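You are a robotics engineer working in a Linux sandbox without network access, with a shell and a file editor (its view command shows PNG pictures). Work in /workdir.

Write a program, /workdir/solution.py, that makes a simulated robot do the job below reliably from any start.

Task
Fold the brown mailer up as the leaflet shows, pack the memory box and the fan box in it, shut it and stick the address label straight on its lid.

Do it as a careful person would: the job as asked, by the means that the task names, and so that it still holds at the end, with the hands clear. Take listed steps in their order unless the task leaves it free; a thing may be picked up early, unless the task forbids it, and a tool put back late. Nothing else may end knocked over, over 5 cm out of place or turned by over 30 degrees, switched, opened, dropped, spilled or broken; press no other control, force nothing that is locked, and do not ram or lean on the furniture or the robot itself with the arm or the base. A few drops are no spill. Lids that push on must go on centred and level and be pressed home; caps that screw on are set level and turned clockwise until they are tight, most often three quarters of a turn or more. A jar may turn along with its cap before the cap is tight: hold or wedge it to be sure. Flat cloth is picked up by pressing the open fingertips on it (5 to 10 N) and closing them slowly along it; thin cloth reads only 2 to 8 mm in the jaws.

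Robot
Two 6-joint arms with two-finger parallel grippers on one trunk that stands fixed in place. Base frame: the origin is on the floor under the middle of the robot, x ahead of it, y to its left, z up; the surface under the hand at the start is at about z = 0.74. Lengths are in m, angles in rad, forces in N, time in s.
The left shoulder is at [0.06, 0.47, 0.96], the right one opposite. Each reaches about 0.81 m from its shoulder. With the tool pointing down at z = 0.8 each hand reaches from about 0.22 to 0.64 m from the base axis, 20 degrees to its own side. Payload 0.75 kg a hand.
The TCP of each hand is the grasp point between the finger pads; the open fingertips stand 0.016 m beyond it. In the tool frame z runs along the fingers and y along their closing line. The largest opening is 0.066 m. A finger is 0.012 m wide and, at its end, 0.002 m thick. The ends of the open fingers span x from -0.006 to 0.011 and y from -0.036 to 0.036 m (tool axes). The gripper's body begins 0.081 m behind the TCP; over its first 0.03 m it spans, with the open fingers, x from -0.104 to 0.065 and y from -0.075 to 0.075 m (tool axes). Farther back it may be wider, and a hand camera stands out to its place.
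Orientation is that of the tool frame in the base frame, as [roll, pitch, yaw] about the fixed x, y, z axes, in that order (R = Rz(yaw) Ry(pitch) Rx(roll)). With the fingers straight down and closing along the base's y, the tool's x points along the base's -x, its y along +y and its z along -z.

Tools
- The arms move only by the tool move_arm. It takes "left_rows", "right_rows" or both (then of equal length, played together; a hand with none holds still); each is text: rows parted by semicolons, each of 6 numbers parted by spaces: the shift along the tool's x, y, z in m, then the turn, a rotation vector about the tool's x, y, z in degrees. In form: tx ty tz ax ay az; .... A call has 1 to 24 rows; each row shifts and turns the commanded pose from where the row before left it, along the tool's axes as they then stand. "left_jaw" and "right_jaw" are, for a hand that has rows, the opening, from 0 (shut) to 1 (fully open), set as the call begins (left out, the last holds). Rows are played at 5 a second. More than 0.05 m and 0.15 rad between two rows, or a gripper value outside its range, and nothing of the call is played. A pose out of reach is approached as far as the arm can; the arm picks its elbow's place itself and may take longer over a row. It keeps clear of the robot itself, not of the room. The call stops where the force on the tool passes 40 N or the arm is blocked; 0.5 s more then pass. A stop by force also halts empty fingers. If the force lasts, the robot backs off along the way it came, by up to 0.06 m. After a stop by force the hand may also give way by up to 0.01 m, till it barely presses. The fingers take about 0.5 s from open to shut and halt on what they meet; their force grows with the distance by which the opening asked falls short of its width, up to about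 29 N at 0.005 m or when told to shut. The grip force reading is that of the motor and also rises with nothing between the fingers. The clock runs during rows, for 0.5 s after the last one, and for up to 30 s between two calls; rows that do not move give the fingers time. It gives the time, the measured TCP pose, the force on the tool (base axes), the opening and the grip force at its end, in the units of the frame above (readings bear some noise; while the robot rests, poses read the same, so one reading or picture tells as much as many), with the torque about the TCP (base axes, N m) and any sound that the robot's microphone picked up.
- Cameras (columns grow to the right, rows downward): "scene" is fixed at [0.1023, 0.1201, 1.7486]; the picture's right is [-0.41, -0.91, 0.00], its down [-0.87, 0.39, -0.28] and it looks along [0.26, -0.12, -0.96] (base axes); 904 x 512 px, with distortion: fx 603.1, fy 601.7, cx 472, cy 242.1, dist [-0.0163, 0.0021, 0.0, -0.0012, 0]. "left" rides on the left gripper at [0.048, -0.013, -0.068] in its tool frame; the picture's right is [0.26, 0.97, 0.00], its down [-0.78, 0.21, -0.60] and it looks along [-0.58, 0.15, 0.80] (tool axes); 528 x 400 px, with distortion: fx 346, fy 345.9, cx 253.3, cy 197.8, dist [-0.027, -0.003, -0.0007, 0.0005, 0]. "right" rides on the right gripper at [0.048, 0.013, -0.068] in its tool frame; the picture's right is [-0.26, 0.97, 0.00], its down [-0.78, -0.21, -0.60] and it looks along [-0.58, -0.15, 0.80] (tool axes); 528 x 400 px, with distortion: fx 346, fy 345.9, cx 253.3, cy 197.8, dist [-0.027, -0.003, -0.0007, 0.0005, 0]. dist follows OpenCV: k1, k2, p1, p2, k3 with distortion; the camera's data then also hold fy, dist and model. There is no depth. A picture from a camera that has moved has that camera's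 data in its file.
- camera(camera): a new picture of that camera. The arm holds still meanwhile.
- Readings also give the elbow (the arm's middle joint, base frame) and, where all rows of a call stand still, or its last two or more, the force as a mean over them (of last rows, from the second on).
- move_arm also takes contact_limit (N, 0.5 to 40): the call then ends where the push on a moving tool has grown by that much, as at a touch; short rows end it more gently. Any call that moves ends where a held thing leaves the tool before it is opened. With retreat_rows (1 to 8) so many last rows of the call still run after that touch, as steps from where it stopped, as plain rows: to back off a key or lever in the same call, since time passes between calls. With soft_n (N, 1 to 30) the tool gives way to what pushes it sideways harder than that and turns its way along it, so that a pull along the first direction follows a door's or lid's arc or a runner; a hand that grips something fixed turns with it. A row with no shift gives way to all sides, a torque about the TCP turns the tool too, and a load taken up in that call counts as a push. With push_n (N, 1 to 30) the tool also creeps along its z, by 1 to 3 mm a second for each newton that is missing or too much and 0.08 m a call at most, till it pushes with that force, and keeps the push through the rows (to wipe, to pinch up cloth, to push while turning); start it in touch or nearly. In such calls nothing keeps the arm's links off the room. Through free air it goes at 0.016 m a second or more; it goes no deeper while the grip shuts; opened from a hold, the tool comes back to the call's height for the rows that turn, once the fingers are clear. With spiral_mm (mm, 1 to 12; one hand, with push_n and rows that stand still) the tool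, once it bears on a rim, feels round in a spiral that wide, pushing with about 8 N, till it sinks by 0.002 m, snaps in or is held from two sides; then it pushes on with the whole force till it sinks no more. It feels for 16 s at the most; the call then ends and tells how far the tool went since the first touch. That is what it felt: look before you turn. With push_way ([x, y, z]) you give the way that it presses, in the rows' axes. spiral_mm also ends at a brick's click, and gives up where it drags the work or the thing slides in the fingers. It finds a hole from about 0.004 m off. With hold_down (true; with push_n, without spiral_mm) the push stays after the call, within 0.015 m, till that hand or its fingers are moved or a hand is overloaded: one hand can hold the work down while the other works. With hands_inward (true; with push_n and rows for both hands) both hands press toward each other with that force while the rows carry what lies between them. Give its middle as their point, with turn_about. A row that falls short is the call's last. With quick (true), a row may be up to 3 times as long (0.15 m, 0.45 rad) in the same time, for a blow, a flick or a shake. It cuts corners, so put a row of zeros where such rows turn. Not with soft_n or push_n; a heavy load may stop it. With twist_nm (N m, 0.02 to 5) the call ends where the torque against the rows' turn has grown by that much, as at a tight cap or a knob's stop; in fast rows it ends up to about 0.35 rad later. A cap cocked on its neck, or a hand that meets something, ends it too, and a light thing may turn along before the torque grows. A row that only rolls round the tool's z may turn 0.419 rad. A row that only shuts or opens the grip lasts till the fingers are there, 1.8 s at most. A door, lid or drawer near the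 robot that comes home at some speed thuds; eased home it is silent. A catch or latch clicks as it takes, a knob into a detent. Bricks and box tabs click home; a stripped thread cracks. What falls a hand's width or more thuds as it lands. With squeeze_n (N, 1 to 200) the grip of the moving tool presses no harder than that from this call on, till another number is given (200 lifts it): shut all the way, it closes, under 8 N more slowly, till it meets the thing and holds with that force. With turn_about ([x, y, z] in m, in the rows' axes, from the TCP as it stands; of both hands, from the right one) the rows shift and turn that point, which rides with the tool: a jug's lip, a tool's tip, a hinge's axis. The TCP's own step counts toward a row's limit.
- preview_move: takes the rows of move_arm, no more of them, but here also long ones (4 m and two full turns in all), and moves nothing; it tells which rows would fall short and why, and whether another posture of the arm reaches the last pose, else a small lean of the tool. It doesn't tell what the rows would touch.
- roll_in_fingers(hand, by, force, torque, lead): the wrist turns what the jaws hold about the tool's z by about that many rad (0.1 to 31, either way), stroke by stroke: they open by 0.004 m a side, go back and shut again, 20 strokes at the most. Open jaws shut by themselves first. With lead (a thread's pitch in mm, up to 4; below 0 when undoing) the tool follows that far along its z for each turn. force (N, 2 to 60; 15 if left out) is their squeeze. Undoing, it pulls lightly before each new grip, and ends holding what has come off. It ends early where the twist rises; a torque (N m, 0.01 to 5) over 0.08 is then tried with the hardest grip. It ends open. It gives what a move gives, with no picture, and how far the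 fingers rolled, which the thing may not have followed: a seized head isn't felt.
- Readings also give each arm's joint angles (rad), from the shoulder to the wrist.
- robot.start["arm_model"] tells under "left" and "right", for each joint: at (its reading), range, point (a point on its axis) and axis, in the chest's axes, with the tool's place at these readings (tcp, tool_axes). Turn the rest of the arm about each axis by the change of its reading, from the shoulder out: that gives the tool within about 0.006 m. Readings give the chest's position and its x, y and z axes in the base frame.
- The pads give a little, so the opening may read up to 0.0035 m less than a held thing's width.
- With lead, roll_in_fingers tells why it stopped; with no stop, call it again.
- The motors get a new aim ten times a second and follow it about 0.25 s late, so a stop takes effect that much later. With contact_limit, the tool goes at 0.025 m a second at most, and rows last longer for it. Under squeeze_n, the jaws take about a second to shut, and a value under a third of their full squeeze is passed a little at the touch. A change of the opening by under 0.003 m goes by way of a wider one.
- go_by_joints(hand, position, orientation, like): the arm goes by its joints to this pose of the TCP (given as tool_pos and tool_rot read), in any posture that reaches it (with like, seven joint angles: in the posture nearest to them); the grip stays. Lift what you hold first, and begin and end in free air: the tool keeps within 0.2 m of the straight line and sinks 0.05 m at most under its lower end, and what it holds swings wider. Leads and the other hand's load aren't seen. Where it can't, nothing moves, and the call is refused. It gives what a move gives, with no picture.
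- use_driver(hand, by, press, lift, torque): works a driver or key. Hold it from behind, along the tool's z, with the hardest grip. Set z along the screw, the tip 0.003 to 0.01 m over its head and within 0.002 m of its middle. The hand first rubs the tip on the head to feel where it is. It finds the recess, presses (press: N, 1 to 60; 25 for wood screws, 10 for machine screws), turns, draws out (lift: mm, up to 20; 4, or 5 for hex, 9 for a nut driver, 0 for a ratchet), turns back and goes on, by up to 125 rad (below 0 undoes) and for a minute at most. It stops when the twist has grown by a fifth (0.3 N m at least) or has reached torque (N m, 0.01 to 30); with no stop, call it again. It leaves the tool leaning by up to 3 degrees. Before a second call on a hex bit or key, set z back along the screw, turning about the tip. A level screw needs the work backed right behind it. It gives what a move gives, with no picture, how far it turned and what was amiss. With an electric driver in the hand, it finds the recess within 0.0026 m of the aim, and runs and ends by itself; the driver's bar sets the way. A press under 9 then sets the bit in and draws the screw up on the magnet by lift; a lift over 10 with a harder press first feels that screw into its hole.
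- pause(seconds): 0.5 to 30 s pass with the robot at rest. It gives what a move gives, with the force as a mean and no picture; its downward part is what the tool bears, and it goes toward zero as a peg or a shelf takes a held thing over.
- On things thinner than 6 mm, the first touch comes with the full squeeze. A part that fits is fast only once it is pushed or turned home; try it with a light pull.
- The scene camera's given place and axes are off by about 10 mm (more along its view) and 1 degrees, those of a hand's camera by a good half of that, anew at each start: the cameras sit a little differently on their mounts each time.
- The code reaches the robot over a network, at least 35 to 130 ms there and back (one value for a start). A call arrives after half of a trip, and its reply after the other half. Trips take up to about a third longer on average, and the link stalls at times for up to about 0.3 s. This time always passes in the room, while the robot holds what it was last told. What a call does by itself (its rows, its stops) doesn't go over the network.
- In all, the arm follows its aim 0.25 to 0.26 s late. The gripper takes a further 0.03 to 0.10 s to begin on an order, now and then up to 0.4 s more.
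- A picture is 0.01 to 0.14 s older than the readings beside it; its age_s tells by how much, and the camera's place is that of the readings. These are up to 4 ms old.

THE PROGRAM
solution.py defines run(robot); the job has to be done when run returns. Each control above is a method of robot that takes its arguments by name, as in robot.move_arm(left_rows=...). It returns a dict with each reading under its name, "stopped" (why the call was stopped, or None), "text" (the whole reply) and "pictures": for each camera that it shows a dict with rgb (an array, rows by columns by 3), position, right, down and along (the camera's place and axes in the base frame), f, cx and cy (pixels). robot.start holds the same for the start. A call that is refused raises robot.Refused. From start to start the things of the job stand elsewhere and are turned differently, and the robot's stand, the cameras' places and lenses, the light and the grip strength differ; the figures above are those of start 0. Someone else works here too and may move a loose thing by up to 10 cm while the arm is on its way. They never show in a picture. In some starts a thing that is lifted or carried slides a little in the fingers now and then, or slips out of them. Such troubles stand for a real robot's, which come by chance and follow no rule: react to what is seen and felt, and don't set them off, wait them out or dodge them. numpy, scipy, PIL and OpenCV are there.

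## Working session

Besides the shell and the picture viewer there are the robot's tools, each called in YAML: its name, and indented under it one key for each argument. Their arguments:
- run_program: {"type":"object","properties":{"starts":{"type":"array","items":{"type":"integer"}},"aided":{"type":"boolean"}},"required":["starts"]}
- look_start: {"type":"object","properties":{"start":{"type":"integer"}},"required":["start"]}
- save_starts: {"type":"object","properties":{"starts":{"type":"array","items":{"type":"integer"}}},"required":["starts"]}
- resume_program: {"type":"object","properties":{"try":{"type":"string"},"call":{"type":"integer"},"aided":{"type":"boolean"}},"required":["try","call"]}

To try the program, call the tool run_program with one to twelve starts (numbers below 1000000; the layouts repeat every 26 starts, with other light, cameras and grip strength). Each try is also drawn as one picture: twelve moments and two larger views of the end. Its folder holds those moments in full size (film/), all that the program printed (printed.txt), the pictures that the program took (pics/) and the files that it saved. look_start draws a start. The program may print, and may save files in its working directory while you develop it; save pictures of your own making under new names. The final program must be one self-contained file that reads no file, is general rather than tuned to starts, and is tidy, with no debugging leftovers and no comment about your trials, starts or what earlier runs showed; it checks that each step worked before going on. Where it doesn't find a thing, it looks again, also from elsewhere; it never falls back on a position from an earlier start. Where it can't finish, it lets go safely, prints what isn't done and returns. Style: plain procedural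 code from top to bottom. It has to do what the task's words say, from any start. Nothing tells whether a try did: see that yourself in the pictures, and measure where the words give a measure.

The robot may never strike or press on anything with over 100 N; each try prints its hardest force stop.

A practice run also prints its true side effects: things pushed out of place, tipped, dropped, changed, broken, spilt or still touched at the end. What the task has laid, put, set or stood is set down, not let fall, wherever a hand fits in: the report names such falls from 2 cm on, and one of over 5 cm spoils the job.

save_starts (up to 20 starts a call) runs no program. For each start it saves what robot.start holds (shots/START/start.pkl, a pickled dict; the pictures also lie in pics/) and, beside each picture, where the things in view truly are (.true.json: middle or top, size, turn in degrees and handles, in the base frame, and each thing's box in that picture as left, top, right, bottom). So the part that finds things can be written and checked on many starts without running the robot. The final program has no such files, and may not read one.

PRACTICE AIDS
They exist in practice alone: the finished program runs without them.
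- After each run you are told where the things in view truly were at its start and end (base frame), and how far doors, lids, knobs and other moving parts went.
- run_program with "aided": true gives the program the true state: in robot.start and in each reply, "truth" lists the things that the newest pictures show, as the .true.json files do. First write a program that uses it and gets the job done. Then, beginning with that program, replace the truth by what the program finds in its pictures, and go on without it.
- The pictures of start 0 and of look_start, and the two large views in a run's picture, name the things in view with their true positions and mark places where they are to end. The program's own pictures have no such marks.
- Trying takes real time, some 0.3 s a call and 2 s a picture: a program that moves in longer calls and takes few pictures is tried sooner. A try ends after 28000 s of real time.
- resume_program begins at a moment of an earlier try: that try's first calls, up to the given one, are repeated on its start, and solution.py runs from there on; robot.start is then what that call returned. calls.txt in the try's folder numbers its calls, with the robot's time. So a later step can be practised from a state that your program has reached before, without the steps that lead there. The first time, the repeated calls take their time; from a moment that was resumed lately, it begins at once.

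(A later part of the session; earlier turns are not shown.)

```bash
cd /workdir && cat dev/core.py && cat dev/part_2travel.py
```

```text
"""Folds the mailer, packs the two boxes, shuts it and sticks the label on.

Lengths are in mm. The world frame is the robot's base frame with z = 0 on the table.
The mailer's frame lies under the middle of its floor: x to the right, y to the lid, z up.
A pose is a 4 x 4 matrix; that of a hand has its origin between the two fingertips.
"""
import re
from contextlib import contextmanager, suppress
from functools import lru_cache
from itertools import groupby, islice, permutations, product

import cv2
import numpy as np
from scipy.ndimage import map_coordinates
from scipy.optimize import least_squares
from scipy.spatial import ConvexHull, cKDTree
from scipy.spatial.transform import Rotation

L, R = 'left', 'right'
OTHER = {L: R, R: L}
UP = np.array([0., 0., 1.])


class Failed(Exception):
    """A step of the job that could not be done."""


# ---------------------------------------------------------------- geometry

def unit(v):
    return np.asarray(v, float) / np.linalg.norm(v)


def make(p=(0, 0, 0), rot=None):
    T = np.eye(4)
    T[:3, 3] = p
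    if rot is not None:
        T[:3, :3] = rot
    return T


def shift(x, y, z):
    return make((x, y, z))


def spin(vector):
    return cv2.Rodrigues(np.asarray(vector, float))[0]


def spin_of(T):
    return Rotation.from_matrix(T[:3, :3]).as_rotvec()


def turn(axis, degrees, about=(0, 0, 0)):
    rot = spin(unit(axis) * np.radians(degrees))
    return make(about - rot @ np.asarray(about, float), rot)


def inv(T):
    return make(-T[:3, :3].T @ T[:3, 3], T[:3, :3].T)


def apply(T, points):
    return np.asarray(points, float) @ T[:3, :3].T + T[:3, 3]


def sin(degrees):
    return np.sin(np.radians(degrees))


def cos(degrees):
    return np.cos(np.radians(degrees))


def heading(v):
    return np.degrees(np.arctan2(v[1], v[0]))


def tool(p, roll, tilt=0, toward=0):
    """Fingertips at p with the camera's side facing roll, then tilted to point toward a heading."""
    T = turn((sin(toward), -cos(toward), 0), tilt) @ turn(UP, roll) @ turn((1, 0, 0), 180)
    return make(p, T[:3, :3])


def spot(x, y, yaw):
    return shift(x, y, 0) @ turn(UP, yaw)


def level(T):
    return spot(*T[:2, 3], heading(T[:, 0]))


def above(T, height):
    return shift(0, 0, height) @ T


def behind(T, distance):
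    return T @ shift(0, 0, -distance)


def oblong(left, right, near, far):
    return [(left, near), (right, near), (right, far), (left, far)]


def solid(outline, *heights):
    return np.array([(u, v, z) for z in heights for u, v in outline], float)


def apart(A, B):
    return np.linalg.norm((B - A)[:3, 3])


def askew(A, B):
    return np.degrees(np.linalg.norm(spin_of(inv(A) @ B)))


def through(stops, step, angle):
    """The poses that lead from the first stop through the others, in steps of at most so many mm and degrees."""
    poses = []
    for A, B in zip(stops, stops[1:]):
        n = int(max(1, np.ceil(apart(A, B) / step), np.ceil(askew(A, B) / angle)))
        way, rv = (B - A)[:3, 3] / n, spin_of(inv(A) @ B) / n
        poses += [make(A[:3, 3] + way * i, A[:3, :3] @ spin(rv * i)) for i in range(1, n + 1)]
    return poses


# ---------------------------------------------------------------- the arms

TABLE = 740.
SIDE = {L: -1, R: 1}
SHOULDER = {L: np.array([60., 470., 220.]), R: np.array([60., -470., 220.])}
UPPER_ARM, FOREARM, HAND, BEND = np.hypot(300, 59.55), 300., 199.8, np.arctan2(59.55, 300)
TIP = shift(3.6, 0, 17)
LOW = np.array([-3.02, -1.78, 0.3, -3.02, -1.8, -3.02])
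HIGH = np.array([3.02, 1.205, 3.07, 3.02, 2.17, 3.02])
STIFFNESS = np.array([54., 300., 250., 20., 50., 10.])

now = {}
arm = {L: {}, R: {}}


def about_y(a):
    c, s = np.cos(a), np.sin(a)
    return np.array([[c, 0, s], [0, 1, 0], [-s, 0, c]])


def about_z(a):
    c, s = np.cos(a), np.sin(a)
    return np.array([[c, -s, 0], [s, c, 0], [0, 0, 1]])


def forward(hand, q):
    """The TCP's pose as the robot reckons it from its joints."""
    s = SIDE[hand]
    waist = about_z(s * q[0])
    fore = waist @ about_y(q[1] + q[2])
    rot = fore @ about_z(s * q[3]) @ about_y(q[4]) @ about_z(s * q[5])
    elbow = SHOULDER[hand] + UPPER_ARM * (waist @ about_y(q[1] + BEND))[:, 2]
    return make(elbow + FOREARM * fore[:, 2] + HAND * rot[:, 2], rot)


def backward(hand, T, near):
    """The joints for a TCP pose that lie nearest to the given ones; too far a pose breaks the elbow's limit."""
    s = SIDE[hand]
    w = T[:3, 3] - HAND * T[:3, 2] - SHOULDER[hand]
    d = min(np.linalg.norm(w), UPPER_ARM + FOREARM - 1e-6)
    q0 = s * np.arctan2(w[1], w[0])
    q1 = (np.arctan2(np.hypot(w[0], w[1]), w[2]) - BEND
          - np.arccos((UPPER_ARM ** 2 + d * d - FOREARM ** 2) / (2 * UPPER_ARM * d)))
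    q2 = np.pi + BEND - np.arccos((UPPER_ARM ** 2 + FOREARM ** 2 - d * d) / (2 * UPPER_ARM * FOREARM))
    M = (about_z(s * q0) @ about_y(q1 + q2)).T @ T[:3, :3]
    pitch = np.arccos(np.clip(M[2, 2], -1, 1))
    changes = [np.array([q0, q1, q2, s * np.arctan2(f * M[1, 2], f * M[0, 2]), f * pitch,
                         s * np.arctan2(f * M[2, 1], -f * M[2, 0])]) - near for f in (1, -1)]
    return near + min(((c + np.pi) % (2 * np.pi) - np.pi for c in changes), key=lambda c: c @ c)


def base_error(hand, errors):
    return make(SHOULDER[hand] + errors[12:15], spin([errors[15], errors[16], 0])) @ make(-SHOULDER[hand])


def true_pose(hand, q, errors=None):
    """Where the fingertips really are; errors: camera mount (6), joint offsets (6), arm base (5)."""
    errors = arm[hand]['errors'] if errors is None else errors
    return base_error(hand, errors) @ forward(hand, q + errors[6:12]) @ TIP


def joints_for(hand, T, near=None):
    errors = arm[hand]['errors']
    near = arm[hand]['q'] if near is None else near
    return backward(hand, inv(base_error(hand, errors)) @ T @ inv(TIP), near + errors[6:12]) - errors[6:12]


def mount(hand, errors=None):
    """The camera's pose in the fingertips' frame."""
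    errors = arm[hand]['errors'] if errors is None else errors
    stated = arm[hand]['mount']
    return inv(TIP) @ make(stated[:3, 3] + errors[:3], spin(errors[3:6]) @ stated[:3, :3])


def follow(hand, path, near=None):
    joints = []
    for T in path:
        near = joints_for(hand, T, near)
        joints.append(near)
    return np.array(joints)


def allowed(q):
    return bool(np.all((q > LOW) & (q < HIGH)))


def read_pose(hand):
    reply = now['reply']
    return make(np.array(reply[hand + '_tool_pos']) * 1000 - TABLE * UP,
                Rotation.from_euler('xyz', reply[hand + '_tool_rot']).as_matrix())


def stated_pose(picture):
    axes = Rotation.from_matrix(np.column_stack([picture[key] for key in ('right', 'down', 'along')]))
    return make(np.array(picture['position']) * 1000 - TABLE * UP, axes.as_matrix())


def read_joints(hand):
    return backward(hand, read_pose(hand), np.delete(now['reply'][hand + '_joint angles'], 2))


def where(hand):
    return true_pose(hand, read_joints(hand))


def aim(hand):
    return true_pose(hand, arm[hand]['q'])


def width(hand):
    return now['reply'][hand + '_width'] * 1000


def lag(q, way):
    """How far the joints stay behind their command, from friction and from the arm's weight."""
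    s, c = np.sin([q[1] + q[2], q[3], q[4]]), np.cos([q[1] + q[2], q[3], q[4]])
    elbow = 3.09 * s[0] + 0.54 * (s[0] * c[2] + c[0] * c[1] * s[2])
    shoulder = 5.82 * np.sin(q[1] + BEND) + elbow
    stick = np.array([4.6, 2.6 + 1.65 * abs(shoulder), 3 * elbow, 3.5, 3, 6.7])
    sag = np.array([0, 2.4 * shoulder + 2, 4.3 * elbow, -8.6 * s.prod(), -2, 0])
    return (stick * way - sag) / 1000


def give(hand, q, push):
    """How far the joints yield when the fingertips push with this force."""
    tips = np.array([(forward(hand, q + dq) @ TIP)[:3, 3] for dq in np.r_[np.eye(6), np.zeros((1, 6))] * 1e-3])
    return (tips[:6] - tips[6]) @ push / STIFFNESS


def take_over(hand):
    arm[hand].update(command=read_joints(hand), q=read_joints(hand), way=np.zeros(6), press=0 * UP, exact=False)


def begin(robot):
    now.update(robot=robot, reply=robot.start, clicks=0)
    for hand in arm:
        arm[hand].update(errors=np.zeros(17), load=np.zeros((0, 3)),
                         mount=inv(read_pose(hand)) @ stated_pose(robot.start['pictures'][hand]))
        take_over(hand)


def commands_for(hand, joints, press):
    a = arm[hand]
    commands = [a['command']]
    for q, push in zip(joints, np.linspace(a['press'], press, len(joints) + 1)[1:]):
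        change = q - a['q'] + give(hand, q, push - a['press'])
        a.update(way=np.clip(a['way'] + 300 * change, -1, 1), q=q, press=push)
        commands.append(np.clip(q + lag(q, a['way']) + give(hand, q, push), LOW - 0.015, HIGH + 0.015))
    a['command'] = commands[-1]
    return commands


def rows_through(hand, commands):
    poses = [forward(hand, q) for q in commands]
    steps = [inv(A) @ B for A, B in zip(poses, poses[1:])]
    return [np.r_[step[:3, 3] / 1000, np.degrees(spin_of(step))] for step in steps]


def rows_needed(hand, first, last):
    count = int(np.abs(last - first).max() / 0.2) + 1
    while any(np.linalg.norm(row[:3]) > 0.042 or np.linalg.norm(row[3:]) > 8.2
              for row in rows_through(hand, np.linspace(first, last, count + 1))):
        count += 1
    return count


def send(commands, jaws, options):
    """Plays joint commands as rows. A stop makes both arms forget their command, and with it their push."""
    steps = {hand: [path[0]] for hand, path in commands.items()}
    for i in range(min(map(len, commands.values())) - 1):
        count = max(rows_needed(hand, *path[i:i + 2]) for hand, path in commands.items())
        for hand, path in commands.items():
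            steps[hand] += list(np.linspace(*path[i:i + 2], count + 1)[1:])
    total = min(map(len, steps.values()))
    for first in range(0, total - 1, 24):
        call = {hand + '_jaw': float(np.clip(gap / 66, 0, 1)) for hand, gap in jaws.items() if not first}
        for hand in steps:
            rows = rows_through(hand, steps[hand][first:first + 25])
            call[hand + '_rows'] = ';'.join(' '.join('%.6f' % v for v in row) for row in rows)
        reply = now['reply'] = now['robot'].move_arm(**call, **options)
        now['clicks'] += str(reply.get('heard')).count('click')
        trouble = reply['stopped'] or next((key for key in reply if 'out of reach' in key), None)
        if trouble and 'held thing' in trouble:
            row = re.search(r'row (\d+)', trouble)
            done = min(first + (int(row[1]) if row else 24), total - 1)
            rest = {hand: steps.get(hand, [arm[hand]['command']] * total)[done:] for hand in arm}
            for hand in arm:
                rest[hand].insert(0, read_joints(hand) + lag(read_joints(hand), 0) / 3)
                arm[hand]['exact'] = False
            return send(rest, {}, {})
        if trouble:
            for hand in arm:
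                take_over(hand)
            raise Failed(trouble)
    for hand in commands:
        a = arm[hand]
        if abs(read_joints(hand)[3] - a['q'][3]) > np.pi / 2:
            a.update({key: backward(hand, forward(hand, a[key]), read_joints(hand)) for key in ('q', 'command')})


def play(joints, jaws=None, presses=None, **options):
    """Takes the arms through equally long lists of joint angles."""
    for hand, path in joints.items():
        if not allowed(path):
            raise Failed('the %s arm does not reach' % hand)
    send({hand: commands_for(hand, path, (presses or {}).get(hand, arm[hand]['press']))
          for hand, path in joints.items()}, jaws or {}, options)


def move(hand, *poses, step=35, angle=6.3, jaw=None, press=None, **options):
    play({hand: follow(hand, through([aim(hand), *poses], step, angle))}, None if jaw is None else {hand: jaw},
         None if press is None else {hand: press}, **options)


def grip(hand, gap, **options):
    move(hand, aim(hand), aim(hand), jaw=gap, **options)
    return width(hand)


def bear(hand, newtons):
    move(hand, aim(hand), aim(hand), aim(hand), press=-newtons * UP)


def home_in(hand, T, within=1, axes=(1, 1, 1)):
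    """Aims past a pose by as much as the fingertips fall short of it."""
    for _ in range(3):
        short = (T - where(hand))[:3, 3] * axes
        if np.linalg.norm(short) > within:
            move(hand, make(np.clip(0.8 * short, -4, 4)) @ aim(hand))


def settle(hand, T, within=1, axes=(1, 1, 1)):
    move(hand, T, step=8)
    home_in(hand, T, within, axes)


def wait(seconds):
    now['reply'] = now['robot'].pause(seconds=seconds)


def slack(joints):
    """Degrees by which the joints stay off their stops, the wrist off straight and the elbow off stretched."""
    return np.degrees(min((joints - LOW).min(), (HIGH - joints).min(), np.abs(joints[:, 4]).min() + 0.02,
                          joints[:, 2].min() - 0.85))


def posture(hand, *poses):
    """The joints at the first pose with the wrist on the side that suits all the poses better."""
    q = joints_for(hand, poses[0])
    both = [joints_for(hand, poses[0], (near + np.pi) % (2 * np.pi) - np.pi)
            for near in (q, q * [1, 1, 1, 1, -1, 1] + [0, 0, 0, np.pi, 0, np.pi])]
    return max(both, key=lambda q: min((HIGH - np.abs(follow(hand, poses, q)))[:, 3:].min(), 0.3) - 0.05 * abs(q[3]))


def reset(hand, q):
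    """Takes the arm a short way by its joints, after which the commanded pose is known exactly."""
    command = q + lag(q, 0)
    T = forward(hand, command)
    try:
        now['reply'] = now['robot'].go_by_joints(
            hand=hand, position=list((T[:3, 3] + TABLE * UP) / 1000), like=list(np.insert(command, 2, 0)),
            orientation=list(Rotation.from_matrix(T[:3, :3]).as_euler('xyz')))
        arm[hand].update(q=q, command=command, way=np.zeros(6), press=0 * UP, exact=True)
    except now['robot'].Refused:
        take_over(hand)


# ---------------------------------------------------------------- keeping clear

def skin(*spans):
    grid = np.stack(np.meshgrid(*[np.linspace(a, b, (b - a) // 17 + 2) for a, b in spans]), -1).reshape(-1, 3)
    return grid[np.any([np.isin(grid[:, i], span) for i, span in enumerate(spans)], axis=0)]


FINGER = np.array([(a * (5.2 + 0.34 * d), b * (2.3 + 0.26 * d), -d)
                   for d in np.linspace(0, 77, 8) for a in (-1, 0, 1) for b in (0, 1)])
HOUSING = np.vstack([skin((-18, 12), (-75, 75), (-127, -98)), skin((25, 62), (-31, 31), (-117, -83)),
                     skin((-119, -30), (-25, 25), (-157, -112)), skin((-33, 27), (-40, 40), (-240, -127))])
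TUBE = solid(oblong(-22, 22, -25, 25), *range(-300, 1, 20))
PLATFORM_EDGE, PLATFORM_TOP = 175, 93


def arm_points(hand, q, gap):
    T = true_pose(hand, q)
    finger = FINGER + (0, gap / 2, 0)
    wrist = apply(T, (0, 0, -HAND - TIP[2, 3]))
    fore = about_z(SIDE[hand] * q[0]) @ about_y(q[1] + q[2])
    gripper = np.vstack([finger, finger * (1, -1, 1), HOUSING, arm[hand]['load']])
    return np.vstack([apply(T, gripper), wrist + TUBE @ fore.T])


def hull(points):
    return np.unique(ConvexHull(points).equations.round(5), axis=0)


def outside(points, planes):
    """How far points lie outside a convex body."""
    return (planes[:, :3] @ points.T + planes[:, 3:]).max(0)


BODIES = {name: hull(slab) for name, slab in SLABS.items()}

# Until these are found, the hands keep out of all the room where they can be, and stay high beyond the table's end.
obstacles = {'leaflet': hull(np.r_[solid(oblong(460, 900, -420, 200), 0), solid(oblong(595, 900, -420, 200), 270)]),
             'wall': hull(solid(oblong(690, 1000, -900, 900), -100, 900)),
             'beyond': hull(solid(oblong(380, 900, 600, 900), 0, 120))}


def off_own_arm(hand, q, points):
    """How far a hand stays from its arm's base and upper link."""
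    points = points[:-len(TUBE)] - SHOULDER[hand]
    link = (about_z(SIDE[hand] * q[0]) @ about_y(q[1]))[:, 2]
    return min(np.linalg.norm(points - np.outer(np.clip(points @ link, 0, 300), link), axis=1).min() - 60,
               np.linalg.norm(np.maximum(points, (-np.inf, -np.inf, 0)), axis=1).min() - 95)


def clearances(hand, joints, gap=66):
    """The room that is left between an arm at these joint angles and each thing around it."""
    shapes = [arm_points(hand, q, gap) for q in joints]
    points = np.vstack(shapes)
    other = cKDTree(arm_points(OTHER[hand], arm[OTHER[hand]]['q'], 66))
    room = {'table': points[:, 2].min(),
            'platform': np.hypot(np.maximum(points[:, 0] - PLATFORM_EDGE, 0),
                                 np.maximum(points[:, 2] - PLATFORM_TOP, 0)).min() - 12,
            'own arm': min(off_own_arm(hand, q, shape) for q, shape in zip(joints, shapes)),
            'other arm': other.query(points[::3], distance_upper_bound=70)[0].min() - 35}
    points = points[points[:, 2] < max(300, room['table'] + 1)]
    for name, planes in obstacles.items():
        room[name] = outside(points, planes).min()
    for name, planes in BODIES.items():
        room[name] = outside(points, planes @ inv(placed(name))).min() + 1.5
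    return room


def ease(hand, poses, gap=66, touched=()):
    """The least of all margins, in degrees or mm, with which a hand goes through these poses."""
    joints = follow(hand, poses, posture(hand, *poses))
    if slack(joints) < 0:
        return slack(joints) - 100
    rooms = clearances(hand, joints, gap)
    return min(slack(joints), 3 * rooms.pop('table') + 25, *(rooms[name] for name in rooms if name not in touched))


def span(first, last):
    return np.abs((last - first) * [4, 4, 3, 2, 2, 1]).max()


def squared(waypoints):
    """The same way, but the wrist bends through straight while the other joints stand still."""
    way = [waypoints[0]]
    for a, b in zip(waypoints, waypoints[1:]):
        if a[4] * b[4] < 0:
            straight = a + (b - a) * a[4] / (a[4] - b[4])
            way += [straight + np.eye(6)[4] * 0.2 * np.sign(q[4]) for q in (a, b)]
        if span(a, b) > 1e-3 or len(way) == 1:
            way.append(b)
    return way


def clear_way(hand, waypoints, margin):
    waypoints = squared(waypoints)
    joints = np.vstack([np.linspace(a, b, int(span(a, b) / 0.1) + 2) for a, b in zip(waypoints, waypoints[1:])])
    return allowed(joints) and all(room >= margin[name] for part in (joints[::4], joints)
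                                   for name, room in clearances(hand, part).items())


def ways_out(hand, q):
    """Chains of joint angles that lead from a pose back along the fingers, then up and toward the shoulder."""
    chains = []
    for back in (0, 70):
        P = true_pose(hand, q) @ shift(0, 0, -back)
        for height, draw in [(0, 0)] + [(h, d) for h in (70, 130, 200, 280, 340) for d in (0, 0.2, 0.4)]:
            if draw or height == 0 or height > P[2, 3]:
                over = make(draw * (SHOULDER[hand] - P[:3, 3]) * (1, 1, 0) + max(0, height - P[2, 3]) * UP) @ P
                chain = np.clip(follow(hand, [P, over], q), LOW + 0.05, HIGH - 0.05)
                if chain[:, 2].min() > min(q[2] - 0.03, 1):
                    chains.append([q, *chain])
    return chains


def find_way(hand, start, goal, wanted=18):
    """Waypoints that keep the wanted room; failing that, less will do, and at last the hand may brush the card."""
    margin = {name: min(wanted if name in PANELS else abs(wanted), room - 3)
              for name, room in clearances(hand, [start, goal]).items()}
    sweeping = {**margin, **{name: max(margin[name], min(wanted, 5)) for name in PANELS}}
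    chains = ways_out(hand, start), ways_out(hand, goal)
    is_clear = lru_cache(maxsize=None)(lambda end, i: clear_way(hand, chains[end][i], margin))
    ways = sorted(((a + b[::-1], i, j) for i, a in enumerate(chains[0]) for j, b in enumerate(chains[1])),
                  key=lambda way: sum(map(span, way[0], way[0][1:])))
    open_ways = []
    for way, i, j in ways:
        if is_clear(0, i) and is_clear(1, j):
            open_ways.append(way)
            if len(open_ways) < 60 or len(open_ways) % 7 == 0:
                if clear_way(hand, way[2:4], sweeping if span(*way[2:4]) > 0.8 else margin):
                    return way
    for way in open_ways[::5]:
        for lean in (-0.3, -0.7):
            high = [np.r_[q[0], lean, 1.7, q[3:]] for q in way[2:4]]
            if clear_way(hand, [way[2], *high, way[3]], sweeping):
                return way[:3] + high + way[3:]
    if wanted > (0 if min(clearances(hand, [goal]).values()) > 25 else 6):
        return find_way(hand, start, goal, wanted - 12)
    raise Failed('the %s hand finds no free way' % hand)


def travel(hand, T, jaw=None, ahead=()):
    """Brings a hand through free air to a pose, over or around what stands in the way."""
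    if not arm[hand]['exact']:
        reset(hand, arm[hand]['q'])
    goal = posture(hand, T, *ahead)
    for _ in range(3):
        way = squared(find_way(hand, arm[hand]['q'], goal))
        for _, (first, *rest) in groupby(way, lambda q: q[4] > 0):
            if first is not way[0]:
                reset(hand, first)
            play({hand: np.array(rest or [first])}, None if jaw is None else {hand: jaw}, {hand: 0 * UP})
        if span(arm[hand]['q'], goal) < 0.1:
            return
    raise Failed('the %s wrist does not turn over' % hand)


PARKED = {L: tool((320, 500, 230), 180), R: tool((310, -360, 200), 200)}


def park(hand):
    if span(arm[hand]['q'], posture(hand, PARKED[hand])) > 0.2:
        travel(hand, PARKED[hand])


def back_off(hand):
    """Lets go, and draws the fingers back as far as the arm allows."""
    arm[hand]['load'] = np.zeros((0, 3))
    for _ in range(2):
        with suppress(Failed):
            arm[hand]['q'] = np.clip(arm[hand]['q'], LOW + 0.02, HIGH - 0.02)
            move(hand, aim(hand), aim(hand), jaw=width(hand) + 18, press=0 * UP, squeeze_n=200)
            if apart(aim(hand), PARKED[hand]) > 30 and aim(hand)[2, 3] < 260:
                ways = [above(behind(aim(hand), back), up) for back, up in ((70, 10), (40, 30), (10, 50))]
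                move(hand, max(ways, key=lambda T: min(ease(hand, [T], 66, PANELS), 3)), step=12)
            return
```

```bash
cd /workdir && cat dev/part_1model.py && cat dev/part_6erect.py
```

```text
# ---------------------------------------------------------------- the mailer

def both_halves(half):
    return half + [(-u, v) for u, v in half[::-1]]


# Each panel: the panel it hangs on, a point of its crease, the way it leads out, its outline on the flat blank.
PANELS = {
    'floor': (None, (0, 0), 0, both_halves([(93.3, -56.5), (93.3, 56.5)])),
    'front': ('floor', (0, -56.5), -90,
              both_halves([(3, -114.3), (8.3, -117.8), (10.8, -124.5), (90, -124.5), (90, -56.5)])),
    'back': ('floor', (0, 56.5), 90, both_halves([(90, 56.5), (90, 124.7)])),
    'lid': ('back', (0, 124.7), 90, both_halves([(82, 124.7), (82, 234)])),
    'tuck': ('lid', (0, 234), 90,
             both_halves([(77.2, 234), (77.2, 277), (75.7, 284), (71.5, 290.5), (65, 294.8), (58, 296.3)]))}
for side, sign in SIDE.items():
    ear = [(90, 59.5), (139.5, 59.5), (142.5, 62.5), (142.5, 106.4), (118, 120.6), (90, 122.5)]
    for name, parent, outline in (
            ('front ear', 'front', [(u, -v) for u, v in ear[::-1]]),
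            ('back ear', 'back', ear),
            ('outer', 'floor', [(93.3, -58), (161.3, -58), (161.3, 58), (93.3, 58)]),
            ('top', side + ' outer', [(161.3, -54), (168.1, -53.7), (168.1, 53.7), (161.3, 54)]),
            ('inner', side + ' top', [(168.1, -53.7), (234, -50.8), (234, 50.8), (168.1, 53.7)]),
            ('wing', 'lid', [(82, 127), (92, 128.6), (102, 133), (112.1, 140.4), (122.1, 150.4), (133.5, 164),
                             (141.5, 175), (141.5, 207.3), (82, 228.4)])):
        PANELS[side + ' ' + name] = (parent, (sign * outline[0][0], 0), 90 - 90 * sign,
                                     [(sign * u, v) for u, v in outline[::sign]])
SLABS = {name: solid(outline, 0, 3) for name, (*_, outline) in PANELS.items()}
FLAT = dict.fromkeys(PANELS, 0.)


@lru_cache(maxsize=999)
def crease(name, angle):
    _, point, out, _ = PANELS[name]
    return turn((sin(out), -cos(out), 0), angle, (*point, 1.5))


def panel(angles, name):
    """Takes points of the flat blank to where they lie in the mailer's frame with the creases at these angles."""
    parent = PANELS[name][0]
    return np.eye(4) if parent is None else panel(angles, parent) @ crease(name, angles[name])


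def bite(u, v, toward, hand_up):
    """A hand that holds the flat blank at (u, v) between its pads, pointing toward a heading; hand_up is 1 or -1."""
    z, y = np.array([cos(toward), sin(toward), 0]), hand_up * UP
    return make((u, v, 1.5), np.column_stack([np.cross(y, z), y, z]))


def folding(name, hold, first, *later):
    """The poses of a hand that holds a panel while the creases go through these angles."""
    poses = [panel(first, name) @ hold]
    for change in later:
        n = int(sum(abs(angle - first[key]) for key, angle in change.items()) / 5.5) + 1
        for i in range(1, n + 1):
            angles = {**first, **{key: first[key] + (angle - first[key]) * i / n for key, angle in change.items()}}
            poses.append(panel(angles, name) @ hold)
        first = angles
    return poses


mailer = {'pose': np.eye(4)}
creases = dict(FLAT)


def placed(name):
    return mailer['pose'] @ panel(creases, name)


# ---------------------------------------------------------------- holding and moving the mailer

ON_FLAP, ON_LEFT_WALL, ON_RIGHT_WALL, BY_RIGHT_WALL = (203, -5, 6), (-80, -5, 74), (81, -8, 74), (89, -10, 75)
TIPPING, PACKING = spot(400, 280, 105), spot(446, 400, -71)
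SHUTTING, LABELLING = (375, 235, -97), (388, 168, -68)


def off_edge(x, y, yaw, room=62):
    """A place for the mailer, moved as far from the table's front edge as it needs to be."""
    return spot(max(x, things['table'][0, 3] - TABLE_HALF[0] + room), y, yaw)


def flat_place(x):
    """A place for the flat blank that is clear of the wall and leaves the left hand room at the table's end."""
    return spot(*np.minimum(things['table'][:2, 3] + (-44, 218), (x, 355)), -90)


def left_out():
    y = min(things['table'][1, 3] + 186, 290)
    return off_edge(412, y, heading((412, y, 0) - SHOULDER[L]) - 90, 88)


def right_out():
    return off_edge(385, 270 if things['table'][0, 3] > 470 else min(things['table'][1, 3] + 172, 270), 68)


def lies_at(place):
    return apart(mailer['pose'], place) < 18 and askew(mailer['pose'], place) < 8


def slope(name):
    return np.degrees(np.arccos(np.clip(panel(creases, name)[2, 2], -1, 1)))


def let_up():
    if now.pop('holding', False):
        move(R, above(aim(R), 11), step=4, press=0 * UP)
        move(R, above(behind(aim(R), 30), 5))


def stand_back():
    let_up()
    park(R)


def hold_down(point):
    """The right hand presses on the flat flap or lays its fingers across a finished wall."""
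    p = apply(mailer['pose'], point)
    way = heading(p - SHOULDER[R] if point == ON_FLAP else -point[0] * mailer['pose'][:, 0])
    T = max((tool(p, way + 180, tilt, way) for tilt in ((45, 35, 25) if point == ON_FLAP else (69,))),
            key=lambda T: min(slack(posture(R, T)[None]), 10))
    if now.get('holding') != point or apart(where(R), T) > (20 if point == ON_FLAP else 7):
        let_up()
        if clearances(R, [posture(R, T)])['other arm'] < 20 and width(L) > 10:
            park(L)
        travel(R, above(behind(T, 30), 14), {ON_FLAP: 66, ON_LEFT_WALL: 50}.get(point, 60))
        now['holding'] = point
        settle(R, above(T, 9), 2)
        move(R, above(aim(R), -9), step=5)
    if not arm[R]['press'].any():
        bear(R, 22 if point == ON_FLAP else 18)
        tell('held', [R])


def carry(*places):
    hold = inv(mailer['pose']) @ aim(L)
    try:
        move(L, *[T @ hold for T in through([mailer['pose'], *places], 12, 4)])
    finally:
        mailer['pose'] = level(aim(L) @ inv(hold))


def drag(place):
    T, way = mailer['pose'] @ tool((0, 40, 3), -90), (place - mailer['pose'])[:3, 3]
    travel(L, above(T, 20), 66)
    move(L, T, step=6)
    bear(L, 14)
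    move(L, T, press=7 * unit(way) - 14 * UP)
    move(L, make(way) @ T, step=8)
    bear(L, 0)
    move(L, above(aim(L), 40))
    mailer['pose'] = place


def carry_by_front(hand_up, *places):
    stand_back()
    hold = mailer['pose'] @ crease('front', 86) @ bite(-35, -95, 90, hand_up)
    travel(L, behind(hold, 55), 56)
    move(L, hold, step=15)
    grip(L, 0)
    carry(*places)
    grip(L, 20)
    move(L, behind(aim(L), 60))


def left_wall_hold(height):
    return mailer['pose'] @ tool((-90, -8, height), 90, 10, 90)


def take_left_wall(height=45):
    stand_back()
    travel(L, behind(left_wall_hold(height), 45), 30)
    move(L, left_wall_hold(height), step=12)
    if grip(L, 0) < 4:
        raise Failed('the side wall is not in the hand')


def leave_left_wall():
    grip(L, 26)
    move(L, behind(aim(L), 50))


def turn_right_side_out():
    """Half a turn takes all the range that the wrist has, so it must start from the right place."""
    while not lies_at(right_out()):
        with attempt('floor'):
            yaw = heading(mailer['pose'][:, 0]) % 360
            if yaw > 200 and not 0 < posture(L, left_wall_hold(45))[5] < HIGH[5] - 0.03:
                carry_by_front(1, left_out() @ turn(UP, -4))
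            else:
                take_left_wall()
                places = [mailer['pose'], *[spot(440, 350, via) for via in (210, 150) if via < yaw], right_out()]
                carry(*[above(T, 4) for T in places], right_out())
                leave_left_wall()


def bring_tray(place):
    while not lies_at(place):
        with attempt('floor'):
            yaw = heading(mailer['pose'][:, 0]) % 360
            if yaw < 215 or creases['left wing'] > 20:
                carry_by_front(-1, *[spot(390, 340, via) for via in (110, 215) if via > yaw], place)
            else:
                take_left_wall(52)
                carry(place)
                leave_left_wall()


# ---------------------------------------------------------------- the front and back walls

# For the flaps that are raised from flat: a point of the free edge, its distance from the crease, the hand's roll.
FLAPS = {'front': ((-35, -124.5, 0), 68, 180), 'left inner': ((-234, 0, 0), 67, -90)}


def pinch(name, gap, tilt, angle=0):
    edge, length, roll = FLAPS[name]
    out = np.array([cos(PANELS[name][2]), sin(PANELS[name][2]), 0])
    return (make(gap * out) @ turn(np.cross(out, UP), angle, edge - length * out + 1.5 * UP)
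            @ turn(np.cross(out, UP), tilt, edge) @ tool(edge - 33 * out, roll))


def tip_heights():
    return apply(where(L), [(0, -33, 0), (0, 33, 0)])[:, 2]


def slide_to_edge(name, inward):
    """Feels for the table beside a flap, then nudges its edge with a fingertip. Gives the blank's pose as felt."""
    beside, against = (mailer['pose'] @ pinch(name, gap, -6) for gap in (6, -1))
    travel(L, above(beside, 30), 66)
    settle(L, above(beside, 6), 1.5)
    move(L, above(aim(L), -8.5), step=2)
    tell('ground' + tips(L), [L])
    ground = tip_heights().min()
    for height in (1, 0.2, -0.6):
        home_in(L, above(beside, ground + height), 0.6, UP)
        move(L, against @ inv(beside) @ aim(L), step=4)
        tell('slid' + tips(L), [L])
        if tip_heights().min() < ground + 2:
            home_in(L, above(against, ground + 0.9), 0.6, UP)
            tell('lifted' + tips(L), [L])
            for _ in range(4):
                move(L, make(2 * inward) @ aim(L))
                beyond = (where(L) - against)[:3, 3] @ inward
                if beyond > 0:
                    break
            return make(max(beyond, 0) * inward + (ground + 0.2) * UP) @ mailer['pose']
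        move(L, beside @ inv(against) @ aim(L), step=4)
    raise Failed('the finger passes over the edge')


def start_flap(name):
    """Raises a flat flap: one finger bears on it by the crease while the other, off the table, clamps its free edge."""
    inward = -mailer['pose'][:3, :3] @ (cos(PANELS[name][2]), sin(PANELS[name][2]), 0)
    M, tilt = slide_to_edge(name, inward), -2.2
    tell('there' + tips(L), [L])
    move(L, M @ pinch(name, -2, tilt), angle=2, press=2 * inward - 3 * UP)
    move(L, aim(L), aim(L), press=5 * inward - 22 * UP)
    tell('pressed' + tips(L), [L])
    while np.ptp(tip_heights()) > 2.6 and tilt < 0:
        tilt += 0.6
        move(L, M @ pinch(name, -2, tilt))
    grip(L, 50, squeeze_n=9)
    tell('pinched %.1f' % tilt + tips(L), [L])
    move(L, *[M @ pinch(name, -2, tilt, a) for a in np.linspace(3, 55, 10)], press=-10 * UP)
    tell('raised', [L])
    wait(3)
    move(L, aim(L), aim(L), jaw=66, squeeze_n=200, press=0 * UP)
    move(L, behind(aim(L), 35))
    creases[name] = 24


def catching(name, first, tilt, twist):
    """The poses and gaps with which closing jaws draw a half-raised flap up into line with the hand."""
    _, _, roll = FLAPS[name]
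    edge, length = ((-35, -124.5, 0), 68) if name == 'front' else ((-234, -15, 0), 69)
    way = PANELS[name][2]
    out, depth, poses, gaps = np.array([cos(way), sin(way), 0]), 19 / cos(tilt), [], []
    for angle in np.linspace(first, 90 - tilt, 8):
        lip = apply(turn(np.cross(out, UP), angle, edge - length * out + 1.5 * UP), edge)
        gaps.append((depth * cos(tilt + angle) + 3) / sin(tilt + angle))
        poses.append(tool(lip, roll, tilt, way + 180) @ shift(0, sin(way - roll) * gaps[-1] / 2, depth)
                     @ turn((0, 1, 0), twist))
    return poses, gaps


def catch(name, tilt, twist, ahead):
    poses, gaps = catching(name, max(slope(name), 20), tilt, twist)
    poses = [mailer['pose'] @ T for T in poses]
    travel(L, above(behind(poses[0], 35), 10), gaps[0] + 18, ahead)
    move(L, behind(poses[0], 30), poses[0], step=10)
    move(L, *poses, jaw=0)
    tell('caught', [L])


LEFT_GRASP = (35, -28)
LEFT_HOLD = catching('left inner', 20, *LEFT_GRASP)[0][-1]


def front_course(place, tilt, twist):
    """The poses of the hand that catches the front wall at a place, sets it upright and carries the blank by it."""
    first, *_, caught = catching('front', 20, tilt, twist)[0]
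    upright = crease('front', tilt) @ caught
    stops = [place @ T for T in (above(behind(first, 35), 10), first, caught, upright)]
    end = flat_place(410)
    return stops[:1] + through([*stops, end @ upright], 60, 7) + [end @ crease('front', 58) @ upright]


def front_grasp(place):
    """The margin for catching the front wall, a tilt that clears the platform and a twist that spares the wrist."""
    def margin(poses):
        bent = np.degrees(np.abs(follow(L, poses, posture(L, *poses))[:, 4]).min())
        return min(ease(L, poses, 45, [*PANELS, *BOXES, 'other arm']), 2 * bent - 14, 12)

    return max((margin(front_course(place, tilt, twist)) - 0.25 * abs(twist) - (25 - tilt), tilt, twist)
               for tilt in (25, 20, 15) for twist in (0, 8, -8, 15, -15))


def starting_place():
    """Where the left hand can best get at the front flap, with the least dragging."""
    def worth(place):
        poses = [place @ pinch('front', 0, 0, angle) for angle in (0, 28, 55)]
        leaflet, wall = (outside(apply(place, BLANK), obstacles[name]).min() for name in ('leaflet', 'wall'))
        room = leaflet if place is M else min(leaflet - 12, 4 * wall + 8)
        margin = min(ease(L, poses, 66, [*PANELS, *BOXES, 'other arm']), room)
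        return min(margin, front_grasp(place)[0] if margin > 0 else -50) - 0.04 * apart(place, M) - 2 * (place is not M)

    M = mailer['pose']
    others = [spot(*flat_place(x)[:2, 3] + (0, y), heading(M[:, 0]))
              for x in (390, 410, 430, 450) for y in range(-60, 61, 30)]
    return max([M, *others], key=worth)


def blank_route(first, last):
    """Straight, shifting first or turning first, whichever keeps the blank off the leaflet."""
    def room(route):
        points = np.vstack([apply(T, BLANK) for T in through([first, *route], 20, 6)])
        return round(min(outside(points, obstacles['leaflet']).min(), 25))

    return max([last], [make(last[:3, 3], first[:3, :3]), last], [make(first[:3, 3], last[:3, :3]), last], key=room)


def make_room():
    """Lays a box aside if the blank would push it; where there is no room for it, the other box goes first."""
    first = starting_place()
    legs = [([mailer['pose'], first], {}),
            ([first, *blank_route(first, flat_place(410)), flat_place(380)], {'front': 90}),
            ([flat_place(380), left_out()], {'front': 90, 'back': 90})]
    swept = cKDTree(np.vstack([apply(T @ panel({**FLAT, **angles}, name), RIMS[name][0][::3])
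                               for stops, angles in legs for T in through(stops, 15, 4) for name in PANELS]))

    def suits(name, pose, margin):
        return swept.query(apply(pose, SHAPES[name]))[0].min() > margin

    def lay_aside(name, farthest):
        return any(shift_box(hand, name, lambda place: apart(place, MIDDLE) < farthest and suits(name, place, 22))
                   for hand in ((L, R) if things[name][1, 3] > 40 else (R, L)))

    for name, other in permutations(sorted(BOXES, key=lambda name: things[name][1, 3])):
        while not suits(name, things[name], 15):
            with attempt():
                if not lay_aside(name, np.inf) and not lay_aside(other, apart(things[other], MIDDLE) - 30):
                    break
    park(R)


def crease_front():
    def swing(first, last, count):
        move(L, *[mailer['pose'] @ crease('front', angle) @ hold for angle in np.linspace(first, last, count)])

    _, tilt, twist = front_grasp(mailer['pose'])
    log('grasp', _, tilt, twist, xyw(mailer['pose']))
    catch('front', tilt, twist, front_course(mailer['pose'], tilt, twist))
    hold = inv(mailer['pose'] @ crease('front', 90 - tilt)) @ aim(L)
    swing(95 - tilt, 90, 5)
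    carry(*blank_route(mailer['pose'], flat_place(410)))
    swing(95, 151, 12)
    tell('crease', [L])
    wait(9)
    swing(143, 87, 11)
    grip(L, 20)
    move(L, behind(aim(L), 45))
    creases.update({'front': 86, 'left front ear': -7, 'right front ear': -7})


def fold_front():
    while creases['front'] < 72:
        with attempt('front'):
            if creases['front'] > 12:
                crease_front()
            elif (place := starting_place()) is mailer['pose']:
                start_flap('front')
            else:
                drag(place)


def start_back():
    """Tips the floor up by the left flap, so that the table folds the back wall."""
    stand_back()
    place = flat_place(380)
    path = [above(place @ crease('back', -angle) @ LEFT_HOLD, 3) for angle in np.linspace(0, 76, 14)]
    catch('left inner', *LEFT_GRASP, path)
    carry(place)
    move(L, *path)
    tell('pitched', [L])
    wait(6)
    move(L, *path[::-1], place @ LEFT_HOLD)
    creases.update({'back': 40, 'left inner': 30})
    hold_down(ON_FLAP)
    grip(L, 24)
    move(L, behind(aim(L), 50))


def crease_back():
    """The shut fingers push the lid over by its wing, then bear on the back wall itself."""
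    def by_wing(angle):
        steep = max(104.5, angle)
        edge = apply(panel({**creases, 'back': angle}, 'left wing'), (-116, 216.5, 0))
        return mailer['pose'] @ tool(edge + (0, 2.3 - 20 * cos(steep), -20 * sin(steep)), 0, 18, 0)

    def on(u, v, angle):
        return mailer['pose'] @ tool(apply(crease('back', angle), (u, v, 0)) + (0, 2.3, 0), 0, 18, 0)

    hold_down(ON_FLAP)
    first = make(12 * mailer['pose'][:3, 1]) @ by_wing(creases['back'])
    travel(L, above(first, 40), 0)
    move(L, first, *[by_wing(angle) for angle in np.linspace(creases['back'], 142, 20)])
    move(L, on(-70, 175, 142), on(-50, 117, 143), step=12)
    move(L, on(-50, 117, 147), step=2, press=-3 * UP)
    home_in(L, on(-50, 117, 147), 4, (1, 0, 0))
    tell('back', [L, R])
    wait(10)
    move(L, on(-50, 117, 140), step=3, press=0 * UP)
    move(L, on(-70, 175, 140), by_wing(140), step=20)
    move(L, *[by_wing(angle) for angle in np.linspace(135, 72, 10)])
    creases.update({'back': 88, 'left back ear': -14, 'right back ear': -14})
    move(L, behind(aim(L), 50))


def fold_back():
    while creases['back'] < 72:
        with attempt('back', 'left inner'):
            if creases['back'] > 18:
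                crease_back()
            elif slope('left inner') > 14:
                start_back()
            else:
                start_flap('left inner')


# ---------------------------------------------------------------- the ears and the side walls

# For each ear: the point that is pushed, and the hand's tilt, heading and roll at each of
# the SWING angles, such that only the fingertips touch the card.
SWING = (-28, 18, 62, 105, 146)
PUSHES = {
    'left front ear': ((-133, -74), (36, 39, 41, 43, 48), (72, 58, 40, 20, 0), (235, 222, 207, 192, 176)),
    'left back ear': ((-133, 74), (43, 45, 43, 42, 41), (-56, -35, -10, 8, 24), (150, 160, 172, 187, 200)),
    'right front ear': ((133, -74), (22, 36, 40, 40, 48), (125, 162, 165, 165, 178), (60, 60, 60, 60, 70)),
    'right back ear': ((133, 74), (50, 50, 50, 48, 41), (225, 210, 180, 150, 123), (160, 138, 102, 82, 80))}


def push_round(name):
    """Pushes an ear so far past square that it springs back to square."""
    def at(angle):
        tip = apply(panel({**creases, 'front': 90, 'back': 90, name: angle}, name), (*point, -4))
        tilt, toward, roll = (np.interp(angle, SWING, values) for values in turns)
        return mailer['pose'] @ tool(tip, roll, tilt, toward)

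    point, *turns = PUSHES[name]
    path = [at(angle) for angle in np.linspace(creases[name] - 14, 149, 20)]
    travel(L, behind(path[0], 60), 0, path)
    move(L, *path, step=15)
    tell(name, [L])
    wait(8)
    move(L, *[at(angle) for angle in np.linspace(149, 68, 8)])
    move(L, behind(aim(L), 70))
    creases[name] = 87


def fold_ear(name, held):
    """If the push has shifted the whole mailer, the ear is taken to be still flat."""
    before = mailer['pose']
    with attempt(name):
        hold_down(held)
        push_round(name)
    if apart(before, mailer['pose']) > 10:
        creases[name] = min(creases[name], 0)
        let_up()


def lay_out(place):
    while not lies_at(place):
        with attempt('floor'):
            carry_by_front(1, place)


def fold_left_ears():
    for name, place in (('left back ear', flat_place(380)), ('left front ear', left_out())):
        while creases[name] < 72:
            lay_out(place)
            fold_ear(name, ON_FLAP)


def nudge_walls():
    """Sets the front and back walls upright, so that their ears lie low enough for the side to roll over them."""
    by_wing = [tool((-128, v, 138), 0, 28, 25) @ shift(0, 33, 0) for v in (108, 57)]
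    by_front = [tool((-60, v, 52), 180) for v in (-98, -61)]
    for wall, gap, first, last in (('back', 66, *by_wing), ('front', 0, *by_front)):
        first, last = mailer['pose'] @ first, mailer['pose'] @ last
        travel(L, above(first, 42), gap)
        move(L, first, last, last, step=9)
        move(L, through([first, last], 14, 9)[1], above(first, 42))
        creases[wall] = 88


def side_angles(side, outer, top, inner):
    return {**creases, side + ' outer': outer, side + ' top': top, side + ' inner': inner}


def left_swing(hold, *stages):
    return [mailer['pose'] @ T for T in folding('left inner', hold, *[side_angles(L, *stage) for stage in stages])]


def raise_left_side():
    hold = inv(panel(side_angles(L, 0, 0, 55), 'left inner')) @ LEFT_HOLD
    path = left_swing(hold, (0, 0, 55), (45, 5, 50), (93, 5, 30))
    catch('left inner', *LEFT_GRASP, path)
    move(L, *path)
    tell('swung', [L])
    wait(7)
    move(L, *left_swing(hold, (93, 5, 30), (58, 5, 33)))
    grip(L, 24)
    move(L, behind(aim(L), 40))
    tell('left', [L])
    creases.update(side_angles(L, 50, 2, 28))


def curl_left_side():
    """The pads cover the inner wall's crease, which is broken already, so that the fresh one below it has to give."""
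    hold = bite(-161, -38, 0, -1) @ turn((0, 1, 0), -17)
    T = placed('left inner') @ hold
    travel(L, placed('left inner') @ shift(-92, 0, 0) @ hold, 36)
    move(L, T, step=15)
    move(L, mailer['pose'] @ panel(side_angles(L, 74, 2, 8), 'left inner') @ hold, step=6, jaw=0)
    grip(L, 0)
    tell('deep', [L])
    move(L, *left_swing(hold, (74, 10, 0), (71, 62, 0)))
    tell('curled', [L])
    wait(4)
    move(L, *left_swing(hold, (71, 62, 0), (53, 40, 0)))
    grip(L, 36)
    move(L, behind(aim(L), 85))
    tell('left', [L])
    creases.update(side_angles(L, 50, 30, 15))


def fork(side, u, z, outer=90, lean=0):
    """The hand astride a side wall, leaning outward with it and by so much more."""
    return (mailer['pose'] @ crease(side + ' outer', outer - 90) @ shift(SIDE[side] * u, 0, z)
            @ turn((0, SIDE[side], 0), lean) @ tool((0, 0, 0), 90, 12, 90))


def push_over(side, curl):
    """One finger pushes the side upright, then its inner wall over and down; close to the fold unless it is fresh."""
    def against(*angles):
        steep = max(104.5, sum(angles))
        u, _, z = apply(panel(side_angles(side, *angles), side + ' inner'), (s * 234, 0, 0))
        return fork(side, s * u - depth * cos(steep) + 24.3, z - depth * sin(steep))

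    s, outer, top, inner = SIDE[side], creases[side + ' outer'] - 9, 0.56 * curl, 0.44 * curl
    depth, bent = (53, 39) if curl > 25 else (36, 17)
    travel(L, behind(against(outer, top, inner), 65), 44)
    move(L, *[against(angle, top, inner) for angle in np.linspace(outer, 90, 10)], step=12)
    move(L, against(90, 18, bent - 10), step=2, press=-2.5 * s * mailer['pose'][:3, 0])
    tell('upright', [L])
    move(L, *[against(90, angle, bent) for angle in np.linspace(20, 85, 9)], press=0 * UP)
    tell('top', [L])


def press_ridge(side):
    """The ends of both fingers press the narrow top of a side square to its outer wall."""
    T = placed(side + ' outer') @ crease(side + ' outer', -90) @ tool((SIDE[side] * 88.5, -8, 71), 90 - 90 * SIDE[side])
    travel(L, behind(T, 30), 58)
    settle(L, behind(T, 11))
    move(L, behind(aim(L), -11), step=3)
    move(L, *[aim(L)] * 3, press=22 * T[:3, 2])
    tell('ridge', [L])
    wait(5)
    move(L, behind(T, 30), step=8, press=0 * UP)


def push_upright(side):
    """For a side that has sprung open: one finger pushes its outer wall while the other stays over the curled one."""
    outer = creases[side + ' outer']
    path = [fork(side, 72, 66, outer, 18), *[fork(side, 65, 68, angle, 18) for angle in np.linspace(outer, 90, 9)]]
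    travel(L, behind(path[0], 45), 66, path)
    move(L, *path, fork(side, 76, 64, 90, 18), step=7)
    tell('again', [L])
    grip(L, 44)


def crease_top(side):
    """The leaning jaws form a notch that keeps the outer wall upright and bears on the inner corner of its top."""
    move(L, fork(side, 87, 62, 90, 14), fork(side, 88, 66, 90, 45), step=4, angle=4)
    grip(L, 18)
    tell('closed', [L])
    move(L, fork(side, 88, 60, 90, 45), step=2)
    bear(L, 18)
    tell('narrow', [L])
    wait(5)
    move(L, fork(side, 88, 63, 90, 45), step=1, press=0 * UP)
    grip(L, 44)


def roll_side(side):
    """Straddles the side wall's fold, creases it between the fingers, pinches the wall shut and draws the tabs down."""
    curl = creases[side + ' top'] + creases[side + ' inner']
    if curl < 80:
        push_over(side, curl)
    else:
        press_ridge(side)
        look(side + ' outer', side + ' inner')
        push_upright(side)
    if curl > 25:
        crease_top(side)
    move(L, fork(side, 82, 55), step=4)
    move(L, fork(side, 77, 48), fork(side, 77, 21), step=4, jaw=38)
    tell('forked', [L])
    now['clicks'] = 0
    creases.update(side_angles(side, 50, 55, 65))
    move(L, fork(side, 90, 23), step=3, jaw=0)
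    for u, squeeze in ((91, 15), (92, 20), (92, 27)):
        grip(L, 0, squeeze_n=200)
        tell('pinched', [L])
        grip(L, 0, squeeze_n=squeeze)
        move(L, fork(side, u, 13), step=2, press=-14 * UP)
        tell('drawn', [L])
        if now['clicks'] >= 2:
            break
        if squeeze < 27:
            move(L, aim(L), fork(side, 90, 24), step=4, jaw=15, press=0 * UP)
    move(L, aim(L), aim(L), jaw=45, squeeze_n=200, press=0 * UP)
    move(L, behind(aim(L), 85))
    if now['clicks']:
        creases.update(side_angles(side, 90, 90, 90))


def stands(side):
    """A side wall whose tabs have not caught springs open again."""
    return creases[side + ' outer'] > 80 and creases[side + ' top'] > 45


def press_home(side):
    """Bears on the side wall above its two tabs, unless both have been heard to click."""
    creases.update({**side_angles(side, 90, 93, 87), side + ' front ear': 90, side + ' back ear': 90, 'front': 86})
    if now['clicks'] < 2:
        with attempt():
            press_ridge(side)


def fold_left_side():
    while not stands(L):
        lay_out(left_out())
        with attempt('left outer', 'left inner'):
            hold_down(ON_FLAP)
            if creases['left top'] > 20:
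                roll_side(L)
            elif creases['left outer'] > 30:
                curl_left_side()
            elif slope('left inner') > 14:
                nudge_walls()
                raise_left_side()
            else:
                start_flap('left inner')
    press_home(L)


def fold_right_ears():
    for name in ('right back ear', 'right front ear'):
        while creases[name] < 72:
            turn_right_side_out()
            fold_ear(name, ON_LEFT_WALL)


def tip_over():
    """Stands the tray on its open side, so that the table folds that side's outer wall."""
    take_left_wall()
    carry(TIPPING)
    hold = inv(TIPPING) @ aim(L)
    path = [above(TIPPING @ crease('right outer', -angle) @ hold, 2 + angle / 8) for angle in np.linspace(0, 93, 17)]
    move(L, *path)
    tell('tipped', [L])
    wait(7)
    move(L, *path[::-1], TIPPING @ hold)
    carry(right_out())
    leave_left_wall()
    creases['right outer'] = 42


def fold_right_side():
    while not stands(R):
        turn_right_side_out()
        with attempt('right outer', 'right inner', 'right wing'):
            if creases['right outer'] > 26:
                hold_down(ON_LEFT_WALL)
                roll_side(R)
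            else:
                tip_over()
    press_home(R)
```

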